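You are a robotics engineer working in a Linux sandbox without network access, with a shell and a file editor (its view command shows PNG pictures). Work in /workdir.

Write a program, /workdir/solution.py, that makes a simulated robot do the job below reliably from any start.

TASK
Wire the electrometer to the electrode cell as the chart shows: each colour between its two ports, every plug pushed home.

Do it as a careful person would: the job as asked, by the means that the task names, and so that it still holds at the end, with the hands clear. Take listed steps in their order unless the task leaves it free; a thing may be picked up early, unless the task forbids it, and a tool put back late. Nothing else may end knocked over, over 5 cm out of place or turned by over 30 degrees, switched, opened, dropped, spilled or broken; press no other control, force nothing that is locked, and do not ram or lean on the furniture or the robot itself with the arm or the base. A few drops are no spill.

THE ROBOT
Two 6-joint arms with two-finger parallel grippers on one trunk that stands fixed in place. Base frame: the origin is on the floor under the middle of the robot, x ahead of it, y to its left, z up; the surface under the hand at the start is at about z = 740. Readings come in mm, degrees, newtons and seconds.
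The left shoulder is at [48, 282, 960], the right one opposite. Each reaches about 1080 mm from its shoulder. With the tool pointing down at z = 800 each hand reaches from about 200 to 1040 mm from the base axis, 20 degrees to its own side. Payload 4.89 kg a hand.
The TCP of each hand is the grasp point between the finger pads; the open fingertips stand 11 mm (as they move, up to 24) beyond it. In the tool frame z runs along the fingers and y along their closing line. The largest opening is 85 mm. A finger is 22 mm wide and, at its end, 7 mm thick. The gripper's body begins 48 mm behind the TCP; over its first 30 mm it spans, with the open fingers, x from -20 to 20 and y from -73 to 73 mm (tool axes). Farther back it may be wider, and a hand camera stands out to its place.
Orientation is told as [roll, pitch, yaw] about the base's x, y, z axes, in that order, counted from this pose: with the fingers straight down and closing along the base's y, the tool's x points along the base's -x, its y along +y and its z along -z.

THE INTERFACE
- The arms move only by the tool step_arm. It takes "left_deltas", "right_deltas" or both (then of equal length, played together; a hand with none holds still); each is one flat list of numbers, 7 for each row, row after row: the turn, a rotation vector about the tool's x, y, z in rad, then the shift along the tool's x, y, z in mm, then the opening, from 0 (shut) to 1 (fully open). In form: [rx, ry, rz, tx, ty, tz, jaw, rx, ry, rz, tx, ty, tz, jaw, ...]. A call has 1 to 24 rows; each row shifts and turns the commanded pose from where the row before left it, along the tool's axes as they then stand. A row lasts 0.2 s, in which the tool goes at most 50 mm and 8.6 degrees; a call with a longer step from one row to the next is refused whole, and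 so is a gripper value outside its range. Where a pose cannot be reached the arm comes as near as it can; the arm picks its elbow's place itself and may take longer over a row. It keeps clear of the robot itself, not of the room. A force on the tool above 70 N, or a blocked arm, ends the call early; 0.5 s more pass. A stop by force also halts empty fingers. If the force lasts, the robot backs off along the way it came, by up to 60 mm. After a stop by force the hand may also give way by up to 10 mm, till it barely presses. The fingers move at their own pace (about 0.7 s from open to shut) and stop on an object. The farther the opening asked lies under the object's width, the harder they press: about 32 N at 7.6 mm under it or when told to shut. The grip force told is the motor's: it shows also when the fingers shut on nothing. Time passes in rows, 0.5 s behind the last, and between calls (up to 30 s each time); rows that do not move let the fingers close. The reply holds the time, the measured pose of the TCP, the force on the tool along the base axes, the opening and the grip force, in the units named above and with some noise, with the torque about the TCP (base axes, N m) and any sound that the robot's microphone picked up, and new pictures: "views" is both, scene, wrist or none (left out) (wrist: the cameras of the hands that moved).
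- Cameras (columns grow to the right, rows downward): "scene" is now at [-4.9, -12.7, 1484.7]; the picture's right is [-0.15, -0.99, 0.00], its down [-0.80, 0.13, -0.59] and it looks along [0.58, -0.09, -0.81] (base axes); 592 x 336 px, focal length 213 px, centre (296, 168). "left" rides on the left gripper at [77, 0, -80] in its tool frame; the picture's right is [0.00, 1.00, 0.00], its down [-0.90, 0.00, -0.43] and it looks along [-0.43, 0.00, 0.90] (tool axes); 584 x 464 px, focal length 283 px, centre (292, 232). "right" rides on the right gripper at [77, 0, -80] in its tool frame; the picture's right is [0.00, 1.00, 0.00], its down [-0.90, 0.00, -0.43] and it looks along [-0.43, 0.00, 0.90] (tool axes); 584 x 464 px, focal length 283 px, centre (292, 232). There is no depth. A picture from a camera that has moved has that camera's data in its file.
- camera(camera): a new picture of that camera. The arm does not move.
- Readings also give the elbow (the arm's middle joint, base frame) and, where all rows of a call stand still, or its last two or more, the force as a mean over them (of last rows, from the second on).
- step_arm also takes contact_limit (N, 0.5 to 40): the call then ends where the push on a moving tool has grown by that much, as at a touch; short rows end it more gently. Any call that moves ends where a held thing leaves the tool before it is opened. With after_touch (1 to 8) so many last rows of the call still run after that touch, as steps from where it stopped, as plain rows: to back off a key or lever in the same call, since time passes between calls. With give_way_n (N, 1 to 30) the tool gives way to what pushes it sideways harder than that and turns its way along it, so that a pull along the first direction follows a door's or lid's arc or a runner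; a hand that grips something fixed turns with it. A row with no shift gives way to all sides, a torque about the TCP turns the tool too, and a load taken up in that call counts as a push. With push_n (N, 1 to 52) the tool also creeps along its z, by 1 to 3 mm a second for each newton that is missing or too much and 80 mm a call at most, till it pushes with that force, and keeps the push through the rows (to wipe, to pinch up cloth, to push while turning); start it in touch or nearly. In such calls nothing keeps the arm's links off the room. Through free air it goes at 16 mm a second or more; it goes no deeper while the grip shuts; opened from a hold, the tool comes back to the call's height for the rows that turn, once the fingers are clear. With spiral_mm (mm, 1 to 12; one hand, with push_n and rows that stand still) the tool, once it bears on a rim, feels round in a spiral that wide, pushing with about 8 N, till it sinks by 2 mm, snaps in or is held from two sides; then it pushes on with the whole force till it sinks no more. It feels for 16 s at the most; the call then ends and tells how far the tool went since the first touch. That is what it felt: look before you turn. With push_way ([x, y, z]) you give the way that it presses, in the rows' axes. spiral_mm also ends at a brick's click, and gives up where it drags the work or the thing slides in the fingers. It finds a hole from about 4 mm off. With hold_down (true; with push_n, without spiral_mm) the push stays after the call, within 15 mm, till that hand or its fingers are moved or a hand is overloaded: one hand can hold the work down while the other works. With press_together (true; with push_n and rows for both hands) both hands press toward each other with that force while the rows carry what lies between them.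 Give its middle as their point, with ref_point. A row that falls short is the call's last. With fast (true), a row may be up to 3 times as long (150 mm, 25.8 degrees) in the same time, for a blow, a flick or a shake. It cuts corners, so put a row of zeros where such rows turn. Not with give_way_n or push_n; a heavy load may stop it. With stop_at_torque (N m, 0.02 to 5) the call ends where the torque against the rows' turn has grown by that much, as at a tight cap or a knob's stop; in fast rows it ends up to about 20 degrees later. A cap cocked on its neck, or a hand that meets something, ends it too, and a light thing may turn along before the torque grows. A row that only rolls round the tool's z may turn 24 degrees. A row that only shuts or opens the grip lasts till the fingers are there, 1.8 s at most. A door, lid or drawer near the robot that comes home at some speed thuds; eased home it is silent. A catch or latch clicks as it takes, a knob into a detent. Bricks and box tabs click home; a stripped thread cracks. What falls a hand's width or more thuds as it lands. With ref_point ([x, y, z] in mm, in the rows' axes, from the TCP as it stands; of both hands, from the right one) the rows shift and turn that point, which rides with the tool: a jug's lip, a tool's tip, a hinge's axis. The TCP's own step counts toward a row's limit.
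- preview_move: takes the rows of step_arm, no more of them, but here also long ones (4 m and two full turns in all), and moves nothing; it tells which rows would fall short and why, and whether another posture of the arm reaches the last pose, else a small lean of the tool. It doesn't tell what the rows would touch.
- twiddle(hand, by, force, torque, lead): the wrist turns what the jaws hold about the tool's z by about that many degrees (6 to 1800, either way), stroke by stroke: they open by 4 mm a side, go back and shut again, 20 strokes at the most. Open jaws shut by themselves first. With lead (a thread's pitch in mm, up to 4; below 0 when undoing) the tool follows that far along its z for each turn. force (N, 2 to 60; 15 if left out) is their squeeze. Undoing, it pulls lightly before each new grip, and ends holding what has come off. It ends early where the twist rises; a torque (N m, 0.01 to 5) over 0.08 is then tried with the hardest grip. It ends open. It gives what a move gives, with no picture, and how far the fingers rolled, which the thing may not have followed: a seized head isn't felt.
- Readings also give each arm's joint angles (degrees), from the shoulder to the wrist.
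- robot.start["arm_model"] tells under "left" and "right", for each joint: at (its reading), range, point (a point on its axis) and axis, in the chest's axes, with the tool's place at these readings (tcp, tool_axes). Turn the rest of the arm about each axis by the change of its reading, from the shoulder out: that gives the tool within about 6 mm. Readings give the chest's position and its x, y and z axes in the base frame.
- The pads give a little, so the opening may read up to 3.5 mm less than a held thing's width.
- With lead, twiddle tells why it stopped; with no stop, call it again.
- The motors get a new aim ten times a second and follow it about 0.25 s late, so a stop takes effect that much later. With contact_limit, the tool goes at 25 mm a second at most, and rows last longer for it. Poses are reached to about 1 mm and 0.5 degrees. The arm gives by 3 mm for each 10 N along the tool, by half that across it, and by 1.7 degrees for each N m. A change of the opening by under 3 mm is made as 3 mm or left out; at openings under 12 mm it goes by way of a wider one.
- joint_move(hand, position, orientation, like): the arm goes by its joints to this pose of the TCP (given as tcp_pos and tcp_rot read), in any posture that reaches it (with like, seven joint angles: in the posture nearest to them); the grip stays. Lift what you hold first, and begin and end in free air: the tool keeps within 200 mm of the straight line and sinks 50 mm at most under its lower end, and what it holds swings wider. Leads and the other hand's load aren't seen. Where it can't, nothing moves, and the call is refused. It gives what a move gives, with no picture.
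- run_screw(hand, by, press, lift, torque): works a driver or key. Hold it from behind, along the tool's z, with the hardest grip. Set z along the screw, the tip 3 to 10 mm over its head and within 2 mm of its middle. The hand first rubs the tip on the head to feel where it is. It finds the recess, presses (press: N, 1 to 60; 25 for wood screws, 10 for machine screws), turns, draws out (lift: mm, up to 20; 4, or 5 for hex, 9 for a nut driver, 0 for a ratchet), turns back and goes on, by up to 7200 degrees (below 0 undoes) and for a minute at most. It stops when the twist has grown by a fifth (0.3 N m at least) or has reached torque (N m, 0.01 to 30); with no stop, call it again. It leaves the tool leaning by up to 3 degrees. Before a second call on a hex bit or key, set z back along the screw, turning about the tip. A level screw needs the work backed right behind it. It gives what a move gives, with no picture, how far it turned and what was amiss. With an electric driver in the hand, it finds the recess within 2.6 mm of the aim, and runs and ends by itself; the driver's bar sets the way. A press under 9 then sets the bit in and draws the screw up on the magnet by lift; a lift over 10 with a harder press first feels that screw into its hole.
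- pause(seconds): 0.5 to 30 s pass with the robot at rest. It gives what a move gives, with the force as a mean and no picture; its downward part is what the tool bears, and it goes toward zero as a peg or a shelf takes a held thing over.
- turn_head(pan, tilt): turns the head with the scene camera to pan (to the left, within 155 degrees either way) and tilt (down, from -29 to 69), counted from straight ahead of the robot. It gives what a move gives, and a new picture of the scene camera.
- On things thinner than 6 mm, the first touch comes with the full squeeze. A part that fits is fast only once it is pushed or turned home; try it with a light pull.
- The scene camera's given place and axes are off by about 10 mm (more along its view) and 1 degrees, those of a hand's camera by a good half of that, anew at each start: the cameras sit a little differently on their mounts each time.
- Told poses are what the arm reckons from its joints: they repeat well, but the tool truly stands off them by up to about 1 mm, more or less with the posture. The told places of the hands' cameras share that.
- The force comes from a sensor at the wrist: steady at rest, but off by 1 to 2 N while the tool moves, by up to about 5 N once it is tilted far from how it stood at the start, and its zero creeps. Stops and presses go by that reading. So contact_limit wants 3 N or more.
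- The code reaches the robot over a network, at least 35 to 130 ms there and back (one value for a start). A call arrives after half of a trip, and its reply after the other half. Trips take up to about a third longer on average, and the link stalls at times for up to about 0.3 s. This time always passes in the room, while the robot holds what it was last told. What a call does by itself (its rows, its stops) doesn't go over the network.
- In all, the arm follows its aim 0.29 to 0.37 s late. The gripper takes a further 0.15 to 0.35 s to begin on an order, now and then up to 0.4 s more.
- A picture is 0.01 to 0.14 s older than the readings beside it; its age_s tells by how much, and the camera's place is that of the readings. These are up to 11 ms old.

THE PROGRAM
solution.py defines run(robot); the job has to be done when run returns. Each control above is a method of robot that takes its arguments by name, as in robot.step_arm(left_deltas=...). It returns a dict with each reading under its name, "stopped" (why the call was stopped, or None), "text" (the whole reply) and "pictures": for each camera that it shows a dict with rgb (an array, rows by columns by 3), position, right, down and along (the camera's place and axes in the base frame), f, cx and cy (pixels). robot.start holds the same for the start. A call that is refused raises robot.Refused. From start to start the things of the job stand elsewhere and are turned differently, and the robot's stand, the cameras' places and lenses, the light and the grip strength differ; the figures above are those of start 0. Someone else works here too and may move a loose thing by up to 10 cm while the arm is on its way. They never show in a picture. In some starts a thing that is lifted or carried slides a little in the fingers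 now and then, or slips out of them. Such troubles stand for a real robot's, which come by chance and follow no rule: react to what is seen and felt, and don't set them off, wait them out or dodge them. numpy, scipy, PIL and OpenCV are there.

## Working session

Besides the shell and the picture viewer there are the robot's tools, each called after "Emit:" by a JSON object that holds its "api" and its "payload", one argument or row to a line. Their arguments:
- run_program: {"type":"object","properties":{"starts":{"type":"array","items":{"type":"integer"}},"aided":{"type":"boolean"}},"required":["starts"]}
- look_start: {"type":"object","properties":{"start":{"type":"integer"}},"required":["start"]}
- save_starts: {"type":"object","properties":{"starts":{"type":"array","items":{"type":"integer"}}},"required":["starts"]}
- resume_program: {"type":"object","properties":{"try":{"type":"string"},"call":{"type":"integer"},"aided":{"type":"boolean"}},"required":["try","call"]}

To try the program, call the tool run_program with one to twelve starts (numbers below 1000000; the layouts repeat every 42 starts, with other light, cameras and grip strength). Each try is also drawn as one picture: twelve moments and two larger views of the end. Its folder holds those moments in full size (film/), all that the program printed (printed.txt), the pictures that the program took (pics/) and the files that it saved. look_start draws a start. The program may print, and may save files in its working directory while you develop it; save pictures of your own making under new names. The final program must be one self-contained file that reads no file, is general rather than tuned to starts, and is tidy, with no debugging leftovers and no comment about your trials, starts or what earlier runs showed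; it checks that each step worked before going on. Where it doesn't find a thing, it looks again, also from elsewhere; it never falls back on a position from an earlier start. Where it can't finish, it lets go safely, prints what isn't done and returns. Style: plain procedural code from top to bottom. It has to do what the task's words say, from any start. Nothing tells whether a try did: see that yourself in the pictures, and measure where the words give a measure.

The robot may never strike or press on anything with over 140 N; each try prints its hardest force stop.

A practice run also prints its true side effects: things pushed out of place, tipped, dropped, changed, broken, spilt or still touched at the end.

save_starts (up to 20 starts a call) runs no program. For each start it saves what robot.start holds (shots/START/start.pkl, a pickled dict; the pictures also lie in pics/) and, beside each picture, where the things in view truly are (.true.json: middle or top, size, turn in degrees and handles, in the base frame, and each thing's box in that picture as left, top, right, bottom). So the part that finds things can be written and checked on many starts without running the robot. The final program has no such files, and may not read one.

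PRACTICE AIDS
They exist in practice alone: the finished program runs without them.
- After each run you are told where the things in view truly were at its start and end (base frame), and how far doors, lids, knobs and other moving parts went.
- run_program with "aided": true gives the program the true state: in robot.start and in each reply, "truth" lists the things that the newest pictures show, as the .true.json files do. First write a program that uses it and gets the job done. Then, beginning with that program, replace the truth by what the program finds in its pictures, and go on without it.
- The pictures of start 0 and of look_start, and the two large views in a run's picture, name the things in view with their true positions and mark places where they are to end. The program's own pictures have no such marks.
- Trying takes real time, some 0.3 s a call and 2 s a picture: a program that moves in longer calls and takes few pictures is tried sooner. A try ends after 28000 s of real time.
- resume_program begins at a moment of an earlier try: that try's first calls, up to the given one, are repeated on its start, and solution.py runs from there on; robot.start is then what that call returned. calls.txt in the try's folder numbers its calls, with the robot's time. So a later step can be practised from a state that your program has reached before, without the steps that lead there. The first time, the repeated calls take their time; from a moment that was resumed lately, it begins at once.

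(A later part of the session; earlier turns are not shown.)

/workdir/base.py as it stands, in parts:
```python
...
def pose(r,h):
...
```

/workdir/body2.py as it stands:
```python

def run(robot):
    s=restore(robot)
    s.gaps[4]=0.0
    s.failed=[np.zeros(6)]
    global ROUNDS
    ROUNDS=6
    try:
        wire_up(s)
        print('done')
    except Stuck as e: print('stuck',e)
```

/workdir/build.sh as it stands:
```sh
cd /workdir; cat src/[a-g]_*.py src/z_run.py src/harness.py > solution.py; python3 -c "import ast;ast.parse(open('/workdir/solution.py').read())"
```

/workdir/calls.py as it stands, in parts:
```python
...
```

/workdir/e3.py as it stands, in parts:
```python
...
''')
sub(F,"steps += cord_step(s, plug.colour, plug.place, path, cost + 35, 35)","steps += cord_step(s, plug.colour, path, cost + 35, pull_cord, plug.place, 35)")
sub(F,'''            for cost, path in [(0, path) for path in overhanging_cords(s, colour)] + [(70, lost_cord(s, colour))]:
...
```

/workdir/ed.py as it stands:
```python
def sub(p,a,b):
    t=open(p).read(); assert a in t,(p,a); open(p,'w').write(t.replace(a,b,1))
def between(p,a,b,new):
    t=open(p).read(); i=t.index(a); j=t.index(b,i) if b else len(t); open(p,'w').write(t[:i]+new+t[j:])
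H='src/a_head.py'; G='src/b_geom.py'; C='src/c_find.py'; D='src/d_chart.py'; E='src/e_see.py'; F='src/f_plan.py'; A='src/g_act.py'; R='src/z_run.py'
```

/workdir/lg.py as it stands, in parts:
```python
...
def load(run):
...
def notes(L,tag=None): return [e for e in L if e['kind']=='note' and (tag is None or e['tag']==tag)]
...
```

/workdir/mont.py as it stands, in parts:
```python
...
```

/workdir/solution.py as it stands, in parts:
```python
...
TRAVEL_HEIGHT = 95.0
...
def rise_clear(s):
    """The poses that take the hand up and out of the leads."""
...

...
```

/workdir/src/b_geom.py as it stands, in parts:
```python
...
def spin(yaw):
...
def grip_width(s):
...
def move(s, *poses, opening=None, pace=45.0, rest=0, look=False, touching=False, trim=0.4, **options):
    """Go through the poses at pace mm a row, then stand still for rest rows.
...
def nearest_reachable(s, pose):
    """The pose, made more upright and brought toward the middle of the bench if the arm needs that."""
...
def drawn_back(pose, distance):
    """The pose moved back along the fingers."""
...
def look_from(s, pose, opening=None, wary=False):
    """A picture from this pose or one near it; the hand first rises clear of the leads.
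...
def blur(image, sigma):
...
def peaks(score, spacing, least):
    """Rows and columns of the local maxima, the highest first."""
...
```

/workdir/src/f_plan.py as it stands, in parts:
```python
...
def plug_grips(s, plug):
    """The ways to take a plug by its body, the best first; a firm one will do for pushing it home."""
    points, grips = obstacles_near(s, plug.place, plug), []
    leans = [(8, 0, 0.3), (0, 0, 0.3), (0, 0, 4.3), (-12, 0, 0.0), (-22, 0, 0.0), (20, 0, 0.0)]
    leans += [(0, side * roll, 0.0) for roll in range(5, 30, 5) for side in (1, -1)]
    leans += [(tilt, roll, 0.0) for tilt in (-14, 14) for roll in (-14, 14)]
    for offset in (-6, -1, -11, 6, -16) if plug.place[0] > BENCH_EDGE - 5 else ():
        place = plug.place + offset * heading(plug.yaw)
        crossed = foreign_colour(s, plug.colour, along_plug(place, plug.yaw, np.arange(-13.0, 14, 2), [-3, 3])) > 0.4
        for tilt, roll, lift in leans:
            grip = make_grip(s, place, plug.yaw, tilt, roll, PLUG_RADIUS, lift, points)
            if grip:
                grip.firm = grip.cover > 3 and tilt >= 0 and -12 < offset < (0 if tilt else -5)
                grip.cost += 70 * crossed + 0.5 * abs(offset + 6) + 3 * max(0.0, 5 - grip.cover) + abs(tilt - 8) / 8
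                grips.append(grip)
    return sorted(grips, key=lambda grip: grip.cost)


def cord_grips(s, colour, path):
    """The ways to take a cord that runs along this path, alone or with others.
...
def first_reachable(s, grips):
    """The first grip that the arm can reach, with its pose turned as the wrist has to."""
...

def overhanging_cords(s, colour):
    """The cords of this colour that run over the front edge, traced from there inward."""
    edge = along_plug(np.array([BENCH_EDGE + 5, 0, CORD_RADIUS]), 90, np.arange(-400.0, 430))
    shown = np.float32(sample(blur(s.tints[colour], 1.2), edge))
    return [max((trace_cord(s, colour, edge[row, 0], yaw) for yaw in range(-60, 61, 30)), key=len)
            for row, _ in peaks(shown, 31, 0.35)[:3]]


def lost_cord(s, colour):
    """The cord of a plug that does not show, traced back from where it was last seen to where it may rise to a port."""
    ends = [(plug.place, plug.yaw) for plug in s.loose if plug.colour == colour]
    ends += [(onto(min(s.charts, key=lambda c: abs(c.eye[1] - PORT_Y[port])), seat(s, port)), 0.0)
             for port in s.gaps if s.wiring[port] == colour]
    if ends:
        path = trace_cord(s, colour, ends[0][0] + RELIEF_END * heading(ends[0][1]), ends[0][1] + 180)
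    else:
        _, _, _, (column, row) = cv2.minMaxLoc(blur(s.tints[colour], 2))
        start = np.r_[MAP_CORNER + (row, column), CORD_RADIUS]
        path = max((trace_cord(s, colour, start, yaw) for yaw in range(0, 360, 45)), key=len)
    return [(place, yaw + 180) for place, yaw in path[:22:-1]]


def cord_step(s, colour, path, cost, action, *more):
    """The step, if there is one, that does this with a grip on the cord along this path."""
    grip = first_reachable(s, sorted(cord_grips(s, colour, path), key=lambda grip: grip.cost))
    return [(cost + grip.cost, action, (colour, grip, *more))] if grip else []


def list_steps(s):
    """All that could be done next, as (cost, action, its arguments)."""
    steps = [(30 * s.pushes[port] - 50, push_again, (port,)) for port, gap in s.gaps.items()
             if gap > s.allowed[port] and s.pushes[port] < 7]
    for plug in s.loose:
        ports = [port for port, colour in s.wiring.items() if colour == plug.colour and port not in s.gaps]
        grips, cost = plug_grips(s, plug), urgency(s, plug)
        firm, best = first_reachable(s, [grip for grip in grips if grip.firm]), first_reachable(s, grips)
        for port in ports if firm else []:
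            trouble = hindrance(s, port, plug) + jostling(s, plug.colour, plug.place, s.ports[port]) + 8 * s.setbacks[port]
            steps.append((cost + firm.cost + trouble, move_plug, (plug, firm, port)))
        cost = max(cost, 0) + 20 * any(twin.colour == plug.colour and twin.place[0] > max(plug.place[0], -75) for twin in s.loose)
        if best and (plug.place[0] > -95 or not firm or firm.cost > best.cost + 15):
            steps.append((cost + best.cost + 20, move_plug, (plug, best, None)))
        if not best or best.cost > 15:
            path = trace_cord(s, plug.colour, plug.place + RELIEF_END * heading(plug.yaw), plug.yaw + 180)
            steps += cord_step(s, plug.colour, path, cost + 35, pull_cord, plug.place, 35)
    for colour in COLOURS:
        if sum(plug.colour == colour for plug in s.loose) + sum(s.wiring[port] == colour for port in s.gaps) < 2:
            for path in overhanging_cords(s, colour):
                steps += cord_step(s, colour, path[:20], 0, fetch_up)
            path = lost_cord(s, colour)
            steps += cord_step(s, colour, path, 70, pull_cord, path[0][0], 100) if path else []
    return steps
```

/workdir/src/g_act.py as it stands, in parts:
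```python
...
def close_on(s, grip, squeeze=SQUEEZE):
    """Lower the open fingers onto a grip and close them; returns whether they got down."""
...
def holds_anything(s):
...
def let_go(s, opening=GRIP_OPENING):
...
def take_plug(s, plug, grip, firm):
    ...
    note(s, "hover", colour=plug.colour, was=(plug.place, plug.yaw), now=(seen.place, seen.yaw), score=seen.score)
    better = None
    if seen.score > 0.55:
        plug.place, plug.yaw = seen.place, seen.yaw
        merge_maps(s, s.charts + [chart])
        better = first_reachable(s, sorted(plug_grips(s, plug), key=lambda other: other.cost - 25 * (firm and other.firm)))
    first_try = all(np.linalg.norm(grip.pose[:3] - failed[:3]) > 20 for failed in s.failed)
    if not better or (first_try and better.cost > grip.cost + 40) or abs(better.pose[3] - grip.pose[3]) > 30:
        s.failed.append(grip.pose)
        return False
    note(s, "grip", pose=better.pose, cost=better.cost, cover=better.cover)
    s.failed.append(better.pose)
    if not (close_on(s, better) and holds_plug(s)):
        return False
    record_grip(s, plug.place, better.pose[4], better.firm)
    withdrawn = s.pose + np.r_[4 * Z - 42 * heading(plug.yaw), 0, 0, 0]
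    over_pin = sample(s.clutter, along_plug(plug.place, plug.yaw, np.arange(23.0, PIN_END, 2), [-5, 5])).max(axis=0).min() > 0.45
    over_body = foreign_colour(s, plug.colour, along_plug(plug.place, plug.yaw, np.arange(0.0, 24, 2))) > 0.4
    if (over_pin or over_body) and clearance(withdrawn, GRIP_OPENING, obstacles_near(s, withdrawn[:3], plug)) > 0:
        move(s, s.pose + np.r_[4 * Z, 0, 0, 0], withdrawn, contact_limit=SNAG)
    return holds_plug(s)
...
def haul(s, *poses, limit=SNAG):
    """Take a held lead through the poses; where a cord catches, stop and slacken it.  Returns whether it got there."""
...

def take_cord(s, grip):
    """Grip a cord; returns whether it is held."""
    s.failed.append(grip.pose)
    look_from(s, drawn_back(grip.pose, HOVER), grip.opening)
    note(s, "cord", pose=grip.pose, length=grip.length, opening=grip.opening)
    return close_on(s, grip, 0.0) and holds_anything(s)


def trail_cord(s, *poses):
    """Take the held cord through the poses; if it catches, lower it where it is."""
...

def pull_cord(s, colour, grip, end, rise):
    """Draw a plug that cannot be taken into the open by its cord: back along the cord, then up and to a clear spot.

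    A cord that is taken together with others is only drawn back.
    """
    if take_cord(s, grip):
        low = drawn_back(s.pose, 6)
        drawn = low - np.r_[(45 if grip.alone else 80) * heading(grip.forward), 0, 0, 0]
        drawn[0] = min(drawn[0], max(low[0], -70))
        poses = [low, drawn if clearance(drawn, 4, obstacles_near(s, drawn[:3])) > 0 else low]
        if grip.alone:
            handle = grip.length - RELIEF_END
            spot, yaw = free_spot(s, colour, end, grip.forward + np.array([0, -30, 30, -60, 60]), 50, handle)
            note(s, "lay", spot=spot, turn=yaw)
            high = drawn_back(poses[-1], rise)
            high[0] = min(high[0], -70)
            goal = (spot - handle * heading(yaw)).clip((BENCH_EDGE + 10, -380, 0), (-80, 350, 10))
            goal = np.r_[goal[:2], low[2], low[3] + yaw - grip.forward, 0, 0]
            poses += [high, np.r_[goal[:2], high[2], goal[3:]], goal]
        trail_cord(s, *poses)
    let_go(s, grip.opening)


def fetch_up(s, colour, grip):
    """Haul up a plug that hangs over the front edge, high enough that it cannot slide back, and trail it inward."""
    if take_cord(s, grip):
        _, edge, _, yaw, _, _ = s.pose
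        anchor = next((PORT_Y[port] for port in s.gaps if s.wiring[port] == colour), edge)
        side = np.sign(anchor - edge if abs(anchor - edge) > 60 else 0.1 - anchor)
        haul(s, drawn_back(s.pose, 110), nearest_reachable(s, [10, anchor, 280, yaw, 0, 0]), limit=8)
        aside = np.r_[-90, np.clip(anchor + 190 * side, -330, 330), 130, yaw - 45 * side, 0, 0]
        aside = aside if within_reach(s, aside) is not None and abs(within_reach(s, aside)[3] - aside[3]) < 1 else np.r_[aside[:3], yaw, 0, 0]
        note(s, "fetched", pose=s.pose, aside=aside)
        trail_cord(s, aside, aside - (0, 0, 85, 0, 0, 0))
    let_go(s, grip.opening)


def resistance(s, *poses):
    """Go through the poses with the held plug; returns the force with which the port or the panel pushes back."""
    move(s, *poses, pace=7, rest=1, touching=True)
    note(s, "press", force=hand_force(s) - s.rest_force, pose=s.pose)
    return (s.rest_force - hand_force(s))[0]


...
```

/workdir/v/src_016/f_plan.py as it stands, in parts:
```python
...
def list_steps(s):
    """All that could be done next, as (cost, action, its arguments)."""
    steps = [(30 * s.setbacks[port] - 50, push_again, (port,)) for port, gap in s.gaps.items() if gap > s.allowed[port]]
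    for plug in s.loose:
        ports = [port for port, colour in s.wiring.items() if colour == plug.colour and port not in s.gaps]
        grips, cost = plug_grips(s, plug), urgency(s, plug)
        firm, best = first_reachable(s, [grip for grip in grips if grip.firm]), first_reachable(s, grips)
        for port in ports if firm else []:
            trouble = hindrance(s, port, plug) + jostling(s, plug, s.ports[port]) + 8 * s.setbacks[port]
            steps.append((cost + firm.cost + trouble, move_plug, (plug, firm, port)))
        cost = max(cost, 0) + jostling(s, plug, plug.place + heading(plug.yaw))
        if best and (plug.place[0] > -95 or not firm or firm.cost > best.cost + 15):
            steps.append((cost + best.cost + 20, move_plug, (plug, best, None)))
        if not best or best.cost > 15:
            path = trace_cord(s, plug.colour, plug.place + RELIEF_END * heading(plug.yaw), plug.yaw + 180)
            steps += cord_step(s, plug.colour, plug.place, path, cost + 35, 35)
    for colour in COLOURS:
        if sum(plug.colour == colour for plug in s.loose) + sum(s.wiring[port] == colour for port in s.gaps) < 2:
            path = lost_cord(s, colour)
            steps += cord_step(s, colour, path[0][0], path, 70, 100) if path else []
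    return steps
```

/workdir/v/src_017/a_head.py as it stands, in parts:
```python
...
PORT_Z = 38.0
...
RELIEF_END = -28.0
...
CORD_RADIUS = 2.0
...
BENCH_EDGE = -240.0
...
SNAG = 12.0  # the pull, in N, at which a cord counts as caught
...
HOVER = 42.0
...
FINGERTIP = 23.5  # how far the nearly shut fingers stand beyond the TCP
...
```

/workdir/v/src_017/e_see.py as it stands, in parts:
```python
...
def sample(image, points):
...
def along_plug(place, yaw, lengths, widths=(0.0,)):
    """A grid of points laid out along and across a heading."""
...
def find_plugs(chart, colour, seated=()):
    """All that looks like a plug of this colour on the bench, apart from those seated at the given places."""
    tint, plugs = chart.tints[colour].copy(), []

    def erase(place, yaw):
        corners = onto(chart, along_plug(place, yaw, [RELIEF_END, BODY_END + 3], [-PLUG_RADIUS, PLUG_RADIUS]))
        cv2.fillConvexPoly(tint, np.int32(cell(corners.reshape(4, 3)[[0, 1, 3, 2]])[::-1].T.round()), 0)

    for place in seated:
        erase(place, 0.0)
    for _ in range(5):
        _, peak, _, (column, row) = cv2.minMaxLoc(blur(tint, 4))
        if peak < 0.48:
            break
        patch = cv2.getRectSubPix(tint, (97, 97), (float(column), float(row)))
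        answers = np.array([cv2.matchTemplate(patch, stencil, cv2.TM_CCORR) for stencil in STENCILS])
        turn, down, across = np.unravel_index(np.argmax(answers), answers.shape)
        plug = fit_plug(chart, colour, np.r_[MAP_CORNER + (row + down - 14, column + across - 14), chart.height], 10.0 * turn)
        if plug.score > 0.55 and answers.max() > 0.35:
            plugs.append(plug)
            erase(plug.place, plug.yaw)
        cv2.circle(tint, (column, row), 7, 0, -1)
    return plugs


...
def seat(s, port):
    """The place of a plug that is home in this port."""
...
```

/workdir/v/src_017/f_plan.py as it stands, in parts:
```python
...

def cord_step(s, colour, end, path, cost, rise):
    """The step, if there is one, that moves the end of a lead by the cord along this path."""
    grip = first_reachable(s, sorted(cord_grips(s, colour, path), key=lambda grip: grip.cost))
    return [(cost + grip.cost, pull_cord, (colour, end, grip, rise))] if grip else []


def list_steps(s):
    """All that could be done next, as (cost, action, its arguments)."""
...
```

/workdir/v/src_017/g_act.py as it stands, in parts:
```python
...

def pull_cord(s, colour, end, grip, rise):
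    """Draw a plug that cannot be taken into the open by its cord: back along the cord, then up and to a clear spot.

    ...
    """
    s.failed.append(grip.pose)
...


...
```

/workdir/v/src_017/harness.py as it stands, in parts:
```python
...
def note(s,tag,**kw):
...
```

```bash
cd /workdir; grep -v " gap " runs/020_start13/notes.txt | cut -c1-170; python3 calls.py 020_start13 0 40 | grep -v NOTE | cut -c1-170; python3 - <<'E'
from lg import *
L=load('020_start13')
n=notes(L)[-1]
for e in L:
    if e['kind']=='call' and e['reply'].get('truth') and e['reply'].get('pictures'):
        print(e['call'],[(t['name'][:11],(S.spin(-n['yaw'])@(np.array(t['centre'])-n['origin'])).round().tolist()) for t in e['reply']['truth'] if t['name'].startswith('yellow')])
E
```

```text
1 t1395 survey
2 t1410 survey
2 t1410 step action=fetch_up cost=1.80 what=(yellow grip(c2 t0 r0 l-0))
3 t1419 cord pose=[-221.8, 101.9, 23.0, 155.0, 0.0, 0.0] length=15.00 opening=12.00
6 t1428 caught force=[5.2, -2.1, -2.9] pose=[-219.1, 100.7, 104.6, 155.1, -0.2, -0.3]
7 t1428 fetched pose=[-221.8, 101.9, 104.6, 155.1, -0.2, -0.3] aside=[-90.0, -141.0, 130.0, 155.0, 0.0, 0.0]
8 t1439 caught force=[1.2, 4.6, -2.2] pose=[-114.9, -97.1, 123.0, 155.3, 0.3, 0.0]
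12 t1454 survey
13 t1470 survey
13 t1470 step action=move_plug cost=34.40 what=(yellow@[-242, -16]/141 grip(c14 t0 r0 l4) None)
14 t1478 hover colour=yellow was=([-241.6, -16.4, 6.5] 140.51) now=([-236.2, -18.4, 6.5] 150.48) score=0.24
15 t1491 survey
16 t1506 survey
16 t1506 step action=move_plug cost=52.65 what=(yellow@[-241, -16]/141 grip(c33 t0 r0 l4) None)
17 t1515 hover colour=yellow was=([-241.3, -16.4, 6.5] 140.65) now=([-236.3, -18.6, 6.5] 151.39) score=0.25
18 t1529 survey
19 t1544 survey
20 t1549 step action=pull_cord cost=44.00 what=(yellow grip(c9 t0 r0 l-0) [-241.2, -16.2, 6.5] 35)
21 t1555 cord pose=[-151.1, -27.7, 23.0, -142.4, 0.0, 0.0] length=75.00 opening=12.00
24 t1572 survey
25 t1587 survey
26 t1591 step action=move_plug cost=45.40 what=(yellow@[-241, -16]/141 grip(c25 t0 r0 l4) None)
27 t1597 hover colour=yellow was=([-241.5, -16.0, 6.5] 140.69) now=([-236.7, -18.3, 6.5] 150.40) score=0.27
28 t1610 survey
29 t1625 survey
30 t1630 step action=move_plug cost=55.90 what=(yellow@[-241, -17]/141 grip(c36 t0 r0 l4) None)
31 t1635 hover colour=yellow was=([-241.4, -16.5, 6.5] 141.08) now=([-236.2, -18.7, 6.5] 150.98) score=0.26
1 1395.1 [ -57.1 -174.9  249.5] y-0.1 t-10.0 r0.0 F [0.3 1.  0. ] w 21.6  
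2 1410.0 [-59.6 175.  250.1] y0.4 t-9.9 r0.0 F [ 0.1  0.6 -0.4] w 21.6  
3 1419.2 [-221.8  101.9   65.5] y155.2 t-0.1 r-0.3 F [ 0.6 -0.2 -0.3] w 11.5  
4 1421.8 [-221.9  102.    24.5] y155.1 t-0.0 r-0.2 F [-1.1 -0.8  5.3] w 11.5  
5 1423.4 [-221.9  101.4   24.6] y155.1 t-0.0 r-0.1 F [-1.3 -3.   5. ] w 2.3  
6 1427.7 [-219.1  100.7  104.6] y155.1 t-0.2 r-0.3 F [ 5.2 -2.1 -2.9] w 2.3  ['stopped in row 4 (left hand): the force on the tool changed ']
7 1428.5 [-221.2  102.1  103.8] y155.1 t-0.4 r-0.3 F [10.9 -3.8 -3.9] w 2.3  
8 1438.8 [-114.9  -97.1  123. ] y155.3 t0.3 r0.0 F [ 1.2  4.6 -2.2] w 2.3  ['stopped in row 8 (left hand): the force on the tool changed ']
9 1440.7 [-129.9  -72.9  124.6] y155.1 t0.1 r0.1 F [ 0.5 -0.5 -0.9] w 2.3  
10 1443.5 [-129.8  -71.6   74.7] y155.1 t0.1 r0.1 F [ 0.1 -0.2 -0.2] w 2.3  
11 1444.8 [-129.   -70.9   74.7] y155.1 t0.1 r0.1 F [ 0.1 -0.2 -0.3] w 12.4  
12 1454.5 [ -58.1 -176.2  251.5] y-0.4 t-10.2 r0.0 F [ 0.4  0.9 -0.9] w 21.2  
13 1469.5 [-57.9 174.1 249.3] y0.1 t-10.2 r0.0 F [ 0.4  0.5 -0.1] w 21.2  
14 1477.7 [-228.8  -27.    70.5] y140.4 t-0.0 r-0.1 F [ 0.5 -0.1 -0.3] w 21.2  
15 1491.0 [ -58.6 -175.1  250. ] y0.1 t-9.8 r-0.2 F [-0.1  0.5 -0.7] w 21.2  
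16 1506.0 [-57.6 174.9 250.3] y0.1 t-10.1 r0.1 F [ 0.1  0.6 -0.7] w 21.2  
17 1515.0 [-232.6  -23.    70.1] y140.6 t-0.1 r-0.2 F [-0.3 -0.4 -0.4] w 21.2  
18 1528.8 [ -57.7 -175.   249.9] y-0.0 t-10.3 r-0.3 F [ 0.4  0.9 -0.8] w 21.2  
19 1543.7 [-58.2 175.  249.9] y0.1 t-9.9 r0.0 F [-0.2  0.6 -0.3] w 21.2  
20 1549.4 [-166.5  -16.6  150.1] y0.1 t0.1 r0.1 F [-0.1 -0.4  0. ] w 21.2  
21 1554.8 [-150.3  -27.7   64.6] y-142.5 t0.3 r-0.3 F [-0.  -0.1 -0.2] w 12.4  
22 1557.7 [-151.1  -27.6   28.2] y-142.5 t-0.3 r0.3 F [-1.   0.3  2.9] w 12.4  ['stopped in row 8 (left hand): the force on the tool changed ']
23 1559.0 [-151.1  -27.6   28.2] y-142.5 t-0.3 r0.2 F [-0.6  0.   3. ] w 12.4  
24 1572.0 [ -57.5 -175.3  248.4] y-0.0 t-10.2 r0.0 F [ 0.   1.  -0.9] w 21.2  
25 1586.9 [-58.2 174.6 249.1] y-0.0 t-10.2 r0.0 F [ 0.1  0.4 -0.3] w 21.2  
26 1591.3 [-166.2  -16.2  150. ] y0.1 t-0.2 r0.1 F [-0.1 -0.1 -0.4] w 21.2  
27 1596.8 [-235.6  -19.5   70.2] y140.7 t-0.2 r0.1 F [ 0.4 -0.1 -0.4] w 21.2  
28 1610.5 [ -57.6 -175.2  249.7] y-0.0 t-10.2 r-0.2 F [-0.3  0.6 -0.1] w 21.2  
29 1625.4 [-58.3 174.5 250.5] y0.1 t-9.8 r0.1 F [ 0.2  0.4 -0.2] w 21.2  
30 1629.5 [-167.   -16.   150.4] y-0.2 t-0.1 r0.2 F [ 0.1 -0.4 -0.1] w 21.2  
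31 1634.6 [-240.1  -17.1   70.5] y141.4 t-0.0 r0.1 F [ 0.5 -0.5 -0.3] w 21.2  
1 [('yellow test', [-213.0, 98.0, -46.0]), ('yellow plug', [-13.0, 49.0, 39.0]), ('yellow plug', [-258.0, 108.0, -271.0])]
2 [('yellow test', [-213.0, 98.0, -46.0]), ('yellow plug', [-13.0, 49.0, 39.0]), ('yellow plug', [-258.0, 108.0, -271.0])]
3 [('yellow test', [-213.0, 98.0, -46.0]), ('yellow plug', [-13.0, 49.0, 39.0]), ('yellow plug', [-258.0, 108.0, -271.0])]
12 [('yellow test', [-200.0, -14.0, -38.0]), ('yellow plug', [-13.0, 49.0, 39.0]), ('yellow plug', [-249.0, -22.0, -265.0])]
13 [('yellow test', [-200.0, -14.0, -38.0]), ('yellow plug', [-14.0, 50.0, 39.0]), ('yellow plug', [-249.0, -24.0, -265.0])]
14 [('yellow test', [-200.0, -14.0, -38.0]), ('yellow plug', [-14.0, 50.0, 39.0]), ('yellow plug', [-249.0, -24.0, -265.0])]
15 [('yellow test', [-200.0, -14.0, -38.0]), ('yellow plug', [-14.0, 50.0, 39.0]), ('yellow plug', [-249.0, -24.0, -265.0])]
16 [('yellow test', [-200.0, -14.0, -38.0]), ('yellow plug', [-14.0, 50.0, 39.0]), ('yellow plug', [-249.0, -24.0, -265.0])]
17 [('yellow test', [-200.0, -14.0, -38.0]), ('yellow plug', [-14.0, 50.0, 39.0]), ('yellow plug', [-249.0, -24.0, -265.0])]
18 [('yellow test', [-200.0, -14.0, -38.0]), ('yellow plug', [-14.0, 50.0, 39.0]), ('yellow plug', [-249.0, -24.0, -265.0])]
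19 [('yellow test', [-200.0, -14.0, -38.0]), ('yellow plug', [-14.0, 50.0, 39.0]), ('yellow plug', [-249.0, -24.0, -265.0])]
20 [('yellow test', [-200.0, -14.0, -38.0]), ('yellow plug', [-14.0, 50.0, 39.0]), ('yellow plug', [-249.0, -24.0, -265.0])]
21 [('yellow test', [-200.0, -14.0, -38.0]), ('yellow plug', [-14.0, 50.0, 39.0]), ('yellow plug', [-249.0, -24.0, -265.0])]
24 [('yellow test', [-200.0, -14.0, -38.0]), ('yellow plug', [-14.0, 50.0, 39.0]), ('yellow plug', [-249.0, -24.0, -265.0])]
25 [('yellow test', [-200.0, -14.0, -38.0]), ('yellow plug', [-14.0, 50.0, 39.0]), ('yellow plug', [-249.0, -24.0, -265.0])]
26 [('yellow test', [-200.0, -14.0, -38.0]), ('yellow plug', [-14.0, 50.0, 39.0]), ('yellow plug', [-249.0, -24.0, -265.0])]
27 [('yellow test', [-200.0, -14.0, -38.0]), ('yellow plug', [-14.0, 50.0, 39.0]), ('yellow plug', [-249.0, -24.0, -265.0])]
28 [('yellow test', [-200.0, -14.0, -38.0]), ('yellow plug', [-14.0, 50.0, 39.0]), ('yellow plug', [-249.0, -24.0, -265.0])]
29 [('yellow test', [-200.0, -14.0, -38.0]), ('yellow plug', [-14.0, 50.0, 39.0]), ('yellow plug', [-249.0, -24.0, -265.0])]
30 [('yellow test', [-200.0, -14.0, -38.0]), ('yellow plug', [-14.0, 50.0, 39.0]), ('yellow plug', [-249.0, -24.0, -265.0])]
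31 [('yellow test', [-200.0, -14.0, -38.0]), ('yellow plug', [-14.0, 50.0, 39.0]), ('yellow plug', [-249.0, -24.0, -265.0])]
```

```bash
cd /workdir && cat > e4.py <<'E'
from ed import *
between(A,'def fetch_up(','def resistance','''def fetch_up(s, colour, edge):
    """Grip a cord that hangs over the front edge at this place, haul its plug up, and trail it onto the bench."""
    s.failed.append(np.r_[edge, 0, 0, 0])
    anchors = [seat(s, port) + RELIEF_END * X for port in s.gaps if s.wiring[port] == colour]
    anchor = anchors[0] if anchors else np.array([-60, edge[1], PORT_Z])
    for x in BENCH_EDGE - np.array([18, 32, 46]):
        above = np.array([x, edge[1], HOVER + FINGERTIP, 0, 0, 0])
        move(s, np.r_[s.pose[:2], max(s.pose[2], above[2]), s.pose[3:]], above, opening=45)
        if move(s, above - (0, 0, HOVER + 55, 0, 0, 0), pace=8, contact_limit=6):
            move(s, s.pose, opening=0.0, rest=2)
        note(s, "grope", pose=s.pose, width=grip_width(s))
        if s.opening == 0 and holds_anything(s):
            radius = np.linalg.norm(edge - anchor) + 25
            side = np.sign(anchor[1] - edge[1] if abs(anchor[1] - edge[1]) > 60 else 0.1 - anchor[1])
            top = nearest_reachable(s, np.r_[anchor + radius * np.array([0.4, 0, 0.9]) + FINGERTIP * Z, 0, 0, 0])
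            aside = np.array([-90, np.clip(anchor[1] + 0.85 * radius * side, -330, 330), 130, 0, 0, 0])
            haul(s, above - (0, 0, HOVER - 10, 0, 0, 0), top, limit=8)
            note(s, "fetched", pose=s.pose, aside=aside)
            s.robot.camera(camera=s.hand)
            trail_cord(s, aside, aside - (0, 0, 85, 0, 0, 0))
            let_go(s)
            return
        let_go(s, 45)
    move(s, above, contact_limit=SNAG)


''')
between(F,'def overhanging_cords','def lost_cord','''def overhangs(s, colour):
    """The places where a cord of this colour runs over the front edge."""
    edge = along_plug(np.array([BENCH_EDGE, 0, CORD_RADIUS]), 90, np.arange(-400.0, 400))
    shown = np.float32(sample(blur(s.tints[colour], 1.2), edge))
    return [edge[row, 0] for row, _ in peaks(shown, 31, 0.35)[:3]]


''')
sub(F,'''            for path in overhanging_cords(s, colour):
                steps += cord_step(s, colour, path[:20], 0, fetch_up)
''','''            for edge in overhangs(s, colour):
                tries = sum(np.linalg.norm(edge - failed[:3]) < 40 for failed in s.failed)
                steps.append((10 + 25 * tries, fetch_up, (colour, edge)))
''')
between(F,'def cord_step(','def list_steps','''def cord_step(s, colour, end, path, cost, rise):
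    """The step, if there is one, that moves the end of a lead by the cord along this path."""
    grip = first_reachable(s, sorted(cord_grips(s, colour, path), key=lambda grip: grip.cost))
    return [(cost + grip.cost, pull_cord, (colour, end, grip, rise))] if grip else []


''')
sub(F,"steps += cord_step(s, plug.colour, path, cost + 35, pull_cord, plug.place, 35)","steps += cord_step(s, plug.colour, plug.place, path, cost + 35, 35)")
sub(F,"steps += cord_step(s, colour, path, 70, pull_cord, path[0][0], 100) if path else []","steps += cord_step(s, colour, path[0][0], path, 70, 100) if path else []")
sub(A,"def pull_cord(s, colour, grip, end, rise):","def pull_cord(s, colour, end, grip, rise):")
sub(A,'''def take_cord(s, grip):
    """Grip a cord; returns whether it is held."""
    s.failed.append(grip.pose)
    look_from(s, drawn_back(grip.pose, HOVER), grip.opening)
    note(s, "cord", pose=grip.pose, length=grip.length, opening=grip.opening)
    return close_on(s, grip, 0.0) and holds_anything(s)


''','')
sub(A,'''    if take_cord(s, grip):
''','''    s.failed.append(grip.pose)
    look_from(s, drawn_back(grip.pose, HOVER), grip.opening)
    note(s, "cord", pose=grip.pose, length=grip.length, opening=grip.opening)
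    if close_on(s, grip, 0.0) and holds_anything(s):
''')
sub(F," if plug.place[0] > BENCH_EDGE - 5 else ():",":")
sub(E,'''        if plug.score > 0.55 and answers.max() > 0.35:''','''        if plug.score > 0.55 and answers.max() > 0.35 and plug.place[0] > BENCH_EDGE + 3:''')
E
python3 e4.py; sed -i 's/ROUNDS=6/ROUNDS=4/' body2.py; python3 mkexp.py 019_start13 264 body2.py && python3 -c "import solution"; cat > ty.py <<'E'
from lg import *
L=load(sys.argv[1]); n=notes(L)[-1]; last=None
for e in L:
    if e['kind']=='call' and e['reply'].get('truth') and e['reply'].get('pictures'):
        v=[(S.spin(-n['yaw'])@(np.array(t['centre'])-n['origin'])).round().tolist() for t in e['reply']['truth'] if t['name'].startswith(sys.argv[2]+' plug')]
        if v!=last: print(e['call'],v)
        last=v
E
```

```text
(no output)
```

Emit:
{"api": "resume_program", "payload": {
  "try": "019_start13",
  "call": 264,
  "aided": true
}}

```text
start 13: the program ran to its end; ended at 1601 s after 34 calls; force stops 0; side effects: none; picture: runs/021_start13/film.png
truly, at the start (base frame, mm): red test lead middle [822.0, 336.0, 743.0]; red plug middle [734.0, 200.0, 746.0], turned -48.0 degrees; red plug middle [706.0, 223.0, 746.0], turned 152.0 degrees; white test lead middle [504.0, -127.0, 744.0]; white plug middle [620.0, -21.0, 747.0], turned 164.0 degrees; white plug middle [646.0, -43.0, 746.0], turned -50.0 degrees; blue test lead middle [799.0, 212.0, 743.0]; blue plug middle [903.0, 336.0, 746.0], turned 118.0 degrees; blue plug middle [927.0, 310.0, 746.0], turned -38.0 degrees; green test lead middle [557.0, -96.0, 744.0]; green plug middle [559.0, 67.0, 746.0], turned 0.0 degrees; green plug middle [596.0, 59.0, 746.0], turned -11.0 degrees;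 yellow test lead middle [861.0, 187.0, 743.0]; yellow plug middle [776.0, 49.0, 746.0], turned 156.0 degrees; yellow plug middle [747.0, 71.0, 746.0], turned 148.0 degrees
truly, at the end (base frame, mm): red test lead middle [648.0, 36.0, 769.0]; red plug middle [616.0, -129.0, 778.0], turned 43.0 degrees; red plug middle [867.0, 123.0, 778.0], turned -131.0 degrees; white test lead middle [615.0, 31.0, 770.0]; white plug middle [586.0, -160.0, 778.0], turned 45.0 degrees; white plug middle [807.0, 62.0, 778.0], turned -135.0 degrees; blue test lead middle [676.0, 116.0, 757.0]; blue plug middle [837.0, 92.0, 778.0], turned 36.0 degrees; blue plug middle [707.0, -38.0, 778.0], turned -135.0 degrees; green test lead middle [716.0, 43.0, 769.0]; green plug middle [898.0, 153.0, 778.0], turned -133.0 degrees; green plug middle [677.0, -68.0, 778.0], turned 45.0 degrees; yellow test lead middle [632.0, 4.0, 771.0]; yellow plug middle [776.0, 31.0, 778.0], turned -137.0 degrees; yellow plug middle [646.0, -99.0, 778.0], turned -135.0 degrees; dial thermometer middle [1035.0, 307.0, 791.0], turned -135.0 degrees
done
real 294 cpu 15
```

```bash
cd /workdir; grep -v " gap " runs/021_start13/notes.txt | cut -c1-170; python3 calls.py 021_start13 0 16 | grep -v NOTE | cut -c1-170; python3 ty.py 021_start13 yellow
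```

```text
1 t1395 survey
2 t1410 survey
2 t1410 step action=fetch_up cost=10 what=(yellow [-240.0, 113.0, 2.0])
5 t1422 grope pose=[-258.0, 113.0, -31.5, 0.0, 0.0, 0.0] width=3.10
6 t1439 caught force=[-1.4, 0.0, -5.4] pose=[-5.0, 49.5, 237.8, -0.3, -0.3, 0.1]
7 t1441 fetched pose=[-34.0, 56.7, 237.8, -0.3, -0.3, 0.1] aside=[-90.0, -150.2, 130.0, 0.0, 0.0, 0.0]
11 t1466 survey
12 t1481 survey
13 t1486 step action=move_plug cost=68.96 what=(yellow@[-140, 48]/102 grip(c33 t0 r0 l4) None)
14 t1490 hover colour=yellow was=([-140.4, 48.1, 6.5] 102.11) now=([-141.2, 50.7, 6.5] 102.04) score=0.95
14 t1490 grip pose=[-139.9, 44.9, 27.8, 102.0, 0.0, 0.0] cost=37.61 cover=2.20
16 t1496 lay spot=[-140.0, 300.0, 6.5] turn=90.00
20 t1525 survey
21 t1540 survey
21 t1540 step action=move_plug cost=26.35 what=(yellow@[-143, 245]/89 grip(c1 t8 r0 l0) 7)
22 t1546 hover colour=yellow was=([-142.8, 244.9, 6.5] 88.88) now=([-143.2, 245.3, 6.5] 88.94) score=0.96
22 t1546 grip pose=[-143.4, 236.7, 25.1, 88.9, 8.0, 0.0] cost=0.86 cover=4.71
27 t1571 inhand port=7 colour=yellow
28 t1573 press force=[-3.6, 1.6, 0.6] pose=[-37.6, -135.0, 57.5, -0.0, 8.0, 0.0]
29 t1574 press force=[-3.8, 1.4, 0.3] pose=[-34.1, -135.0, 57.5, -0.0, 8.0, 0.0]
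30 t1575 push gap=-0.18 force=[-14.8, 1.8, 1.9] heard=(heard: snap)
31 t1576 push gap=-0.39 force=[-24.0, 2.1, 4.8] heard=(heard: snap)
33 t1586 survey
34 t1601 survey
1 1395.1 [ -57.1 -174.9  249.5] y-0.1 t-10.0 r0.0 F [0.3 1.  0. ] w 21.6  
2 1410.0 [-59.6 175.  250.1] y0.4 t-9.9 r0.0 F [ 0.1  0.6 -0.4] w 21.6  
3 1415.9 [-258.4  111.9   65.5] y0.2 t0.1 r-0.1 F [0.2 0.2 0. ] w 44.7  
4 1420.5 [-258.   113.9  -31.5] y0.2 t-0.0 r-0.1 F [ 0.1 -0.1 -0.2] w 44.7  
5 1422.3 [-257.4  112.8  -31.5] y0.2 t-0.0 r-0.1 F [-0.  -0.1 -0.4] w 3.1  
6 1439.4 [ -5.   49.5 237.8] y-0.3 t-0.3 r0.1 F [-1.4  0.  -5.4] w 3.1  ['stopped in row 14 (left hand): the force on the tool changed']
7 1441.3 [-34.   56.7 240.4] y-0.3 t-0.1 r0.1 F [ 0.3 -0.3 -2.2] w 3.1  
8 camera
9 1455.1 [ -88.6 -149.6   46.6] y0.2 t0.6 r0.1 F [ 0.3 -0.7  0.2] w 2.7  
10 1456.3 [ -89.2 -150.3   45.3] y0.2 t-0.1 r0.1 F [ 0.4 -0.3 -0.2] w 20.8  
11 1465.6 [ -57.6 -175.2  250.4] y0.2 t-9.8 r0.0 F [ 0.1  0.7 -0.5] w 20.8  
12 1480.6 [-58.7 175.1 250.9] y0.2 t-9.9 r0.0 F [ 0.   0.4 -0.3] w 20.8  
13 1485.6 [-64.8  44.7 150.4] y-0.0 t-0.1 r0.0 F [ 0.1 -0.6 -0.4] w 20.8  
14 1490.3 [-139.2   42.4   70.1] y102.0 t-0.1 r-0.1 F [ 0.5 -0.4 -0.6] w 20.8  
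15 1493.2 [-139.9   44.6   29.4] y102.0 t-0.1 r0.0 F [-0.  -0.4  2.1] w 20.8  
16 1495.5 [-140.2   44.4   28.9] y102.0 t-0.1 r0.2 F [-0.2 -0.5  2.3] w 12.8  
1 [[-13.0, 49.0, 39.0]]
8 [[-14.0, 50.0, 40.0], [-118.0, 81.0, 21.0]]
11 [[-13.0, 49.0, 39.0], [-141.0, 52.0, 13.0]]
20 [[-13.0, 49.0, 39.0], [-143.0, 249.0, 8.0]]
21 [[-13.0, 49.0, 39.0]]
22 [[-13.0, 49.0, 39.0], [-143.0, 249.0, 8.0]]
27 [[-13.0, 49.0, 39.0], [-39.0, -135.0, 40.0]]
33 [[-13.0, 49.0, 39.0], [-13.0, -134.0, 39.0]]
```

```bash
cd /workdir && cat > e5.py <<'E'
from ed import *
between(A,'def fetch_up(','def resistance','''def grip_overhang(s, edge):
    """Feel with the fingers for a cord that hangs below this place of the front edge; returns whether it is held."""
    for out in (18, 32, 46):
        above = np.array([BENCH_EDGE - out, edge[1], TRAVEL_HEIGHT, 0, 0, 0])
        below = np.r_[above[:2], FINGERTIP - 55, above[3:]]
        if move(s, above, opening=45) and move(s, below, pace=8, contact_limit=6):
            move(s, below, opening=0.0, rest=2)
            note(s, "grope", pose=s.pose, width=grip_width(s))
            if holds_anything(s):
                return True
        let_go(s, 45)
        move(s, *rise_clear(s), rest=1, contact_limit=SNAG)
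    return False


def fetch_up(s, colour, edge):
    """Haul up a plug that hangs over the front edge, as high as its cord allows, and trail it onto the bench."""
    s.failed.append(np.r_[edge, 0, 0, 0])
    if grip_overhang(s, edge):
        anchors = [seat(s, port) + RELIEF_END * X for port in s.gaps if s.wiring[port] == colour]
        anchor = anchors[0] if anchors else np.array([-60, edge[1], PORT_Z])
        radius = np.linalg.norm(edge - anchor)
        side = np.sign(anchor[1] - edge[1] if abs(anchor[1] - edge[1]) > 60 else 0.1 - anchor[1])
        top = nearest_reachable(s, np.r_[anchor + (0.4 * min(radius, 250), 0, 0.9 * radius + FINGERTIP), 0, 0, 0])
        aside = np.array([-90, np.clip(anchor[1] + 0.9 * radius * side, -330, 330), 130, 0, 0, 0])
        haul(s, s.pose + np.r_[70 * Z, 0, 0, 0], top, limit=8)
        trail_cord(s, aside, aside - np.r_[85 * Z, 0, 0, 0])
        let_go(s)


''')
sub(F,"np.array([BENCH_EDGE, 0, CORD_RADIUS]), 90","np.array([BENCH_EDGE + 3, 0, CORD_RADIUS]), 90")
E
python3 e5.py; sh build.sh; python3 -c "import solution"; python3 -m pyflakes solution.py 2>/dev/null | head
```

```text
(no output)
```

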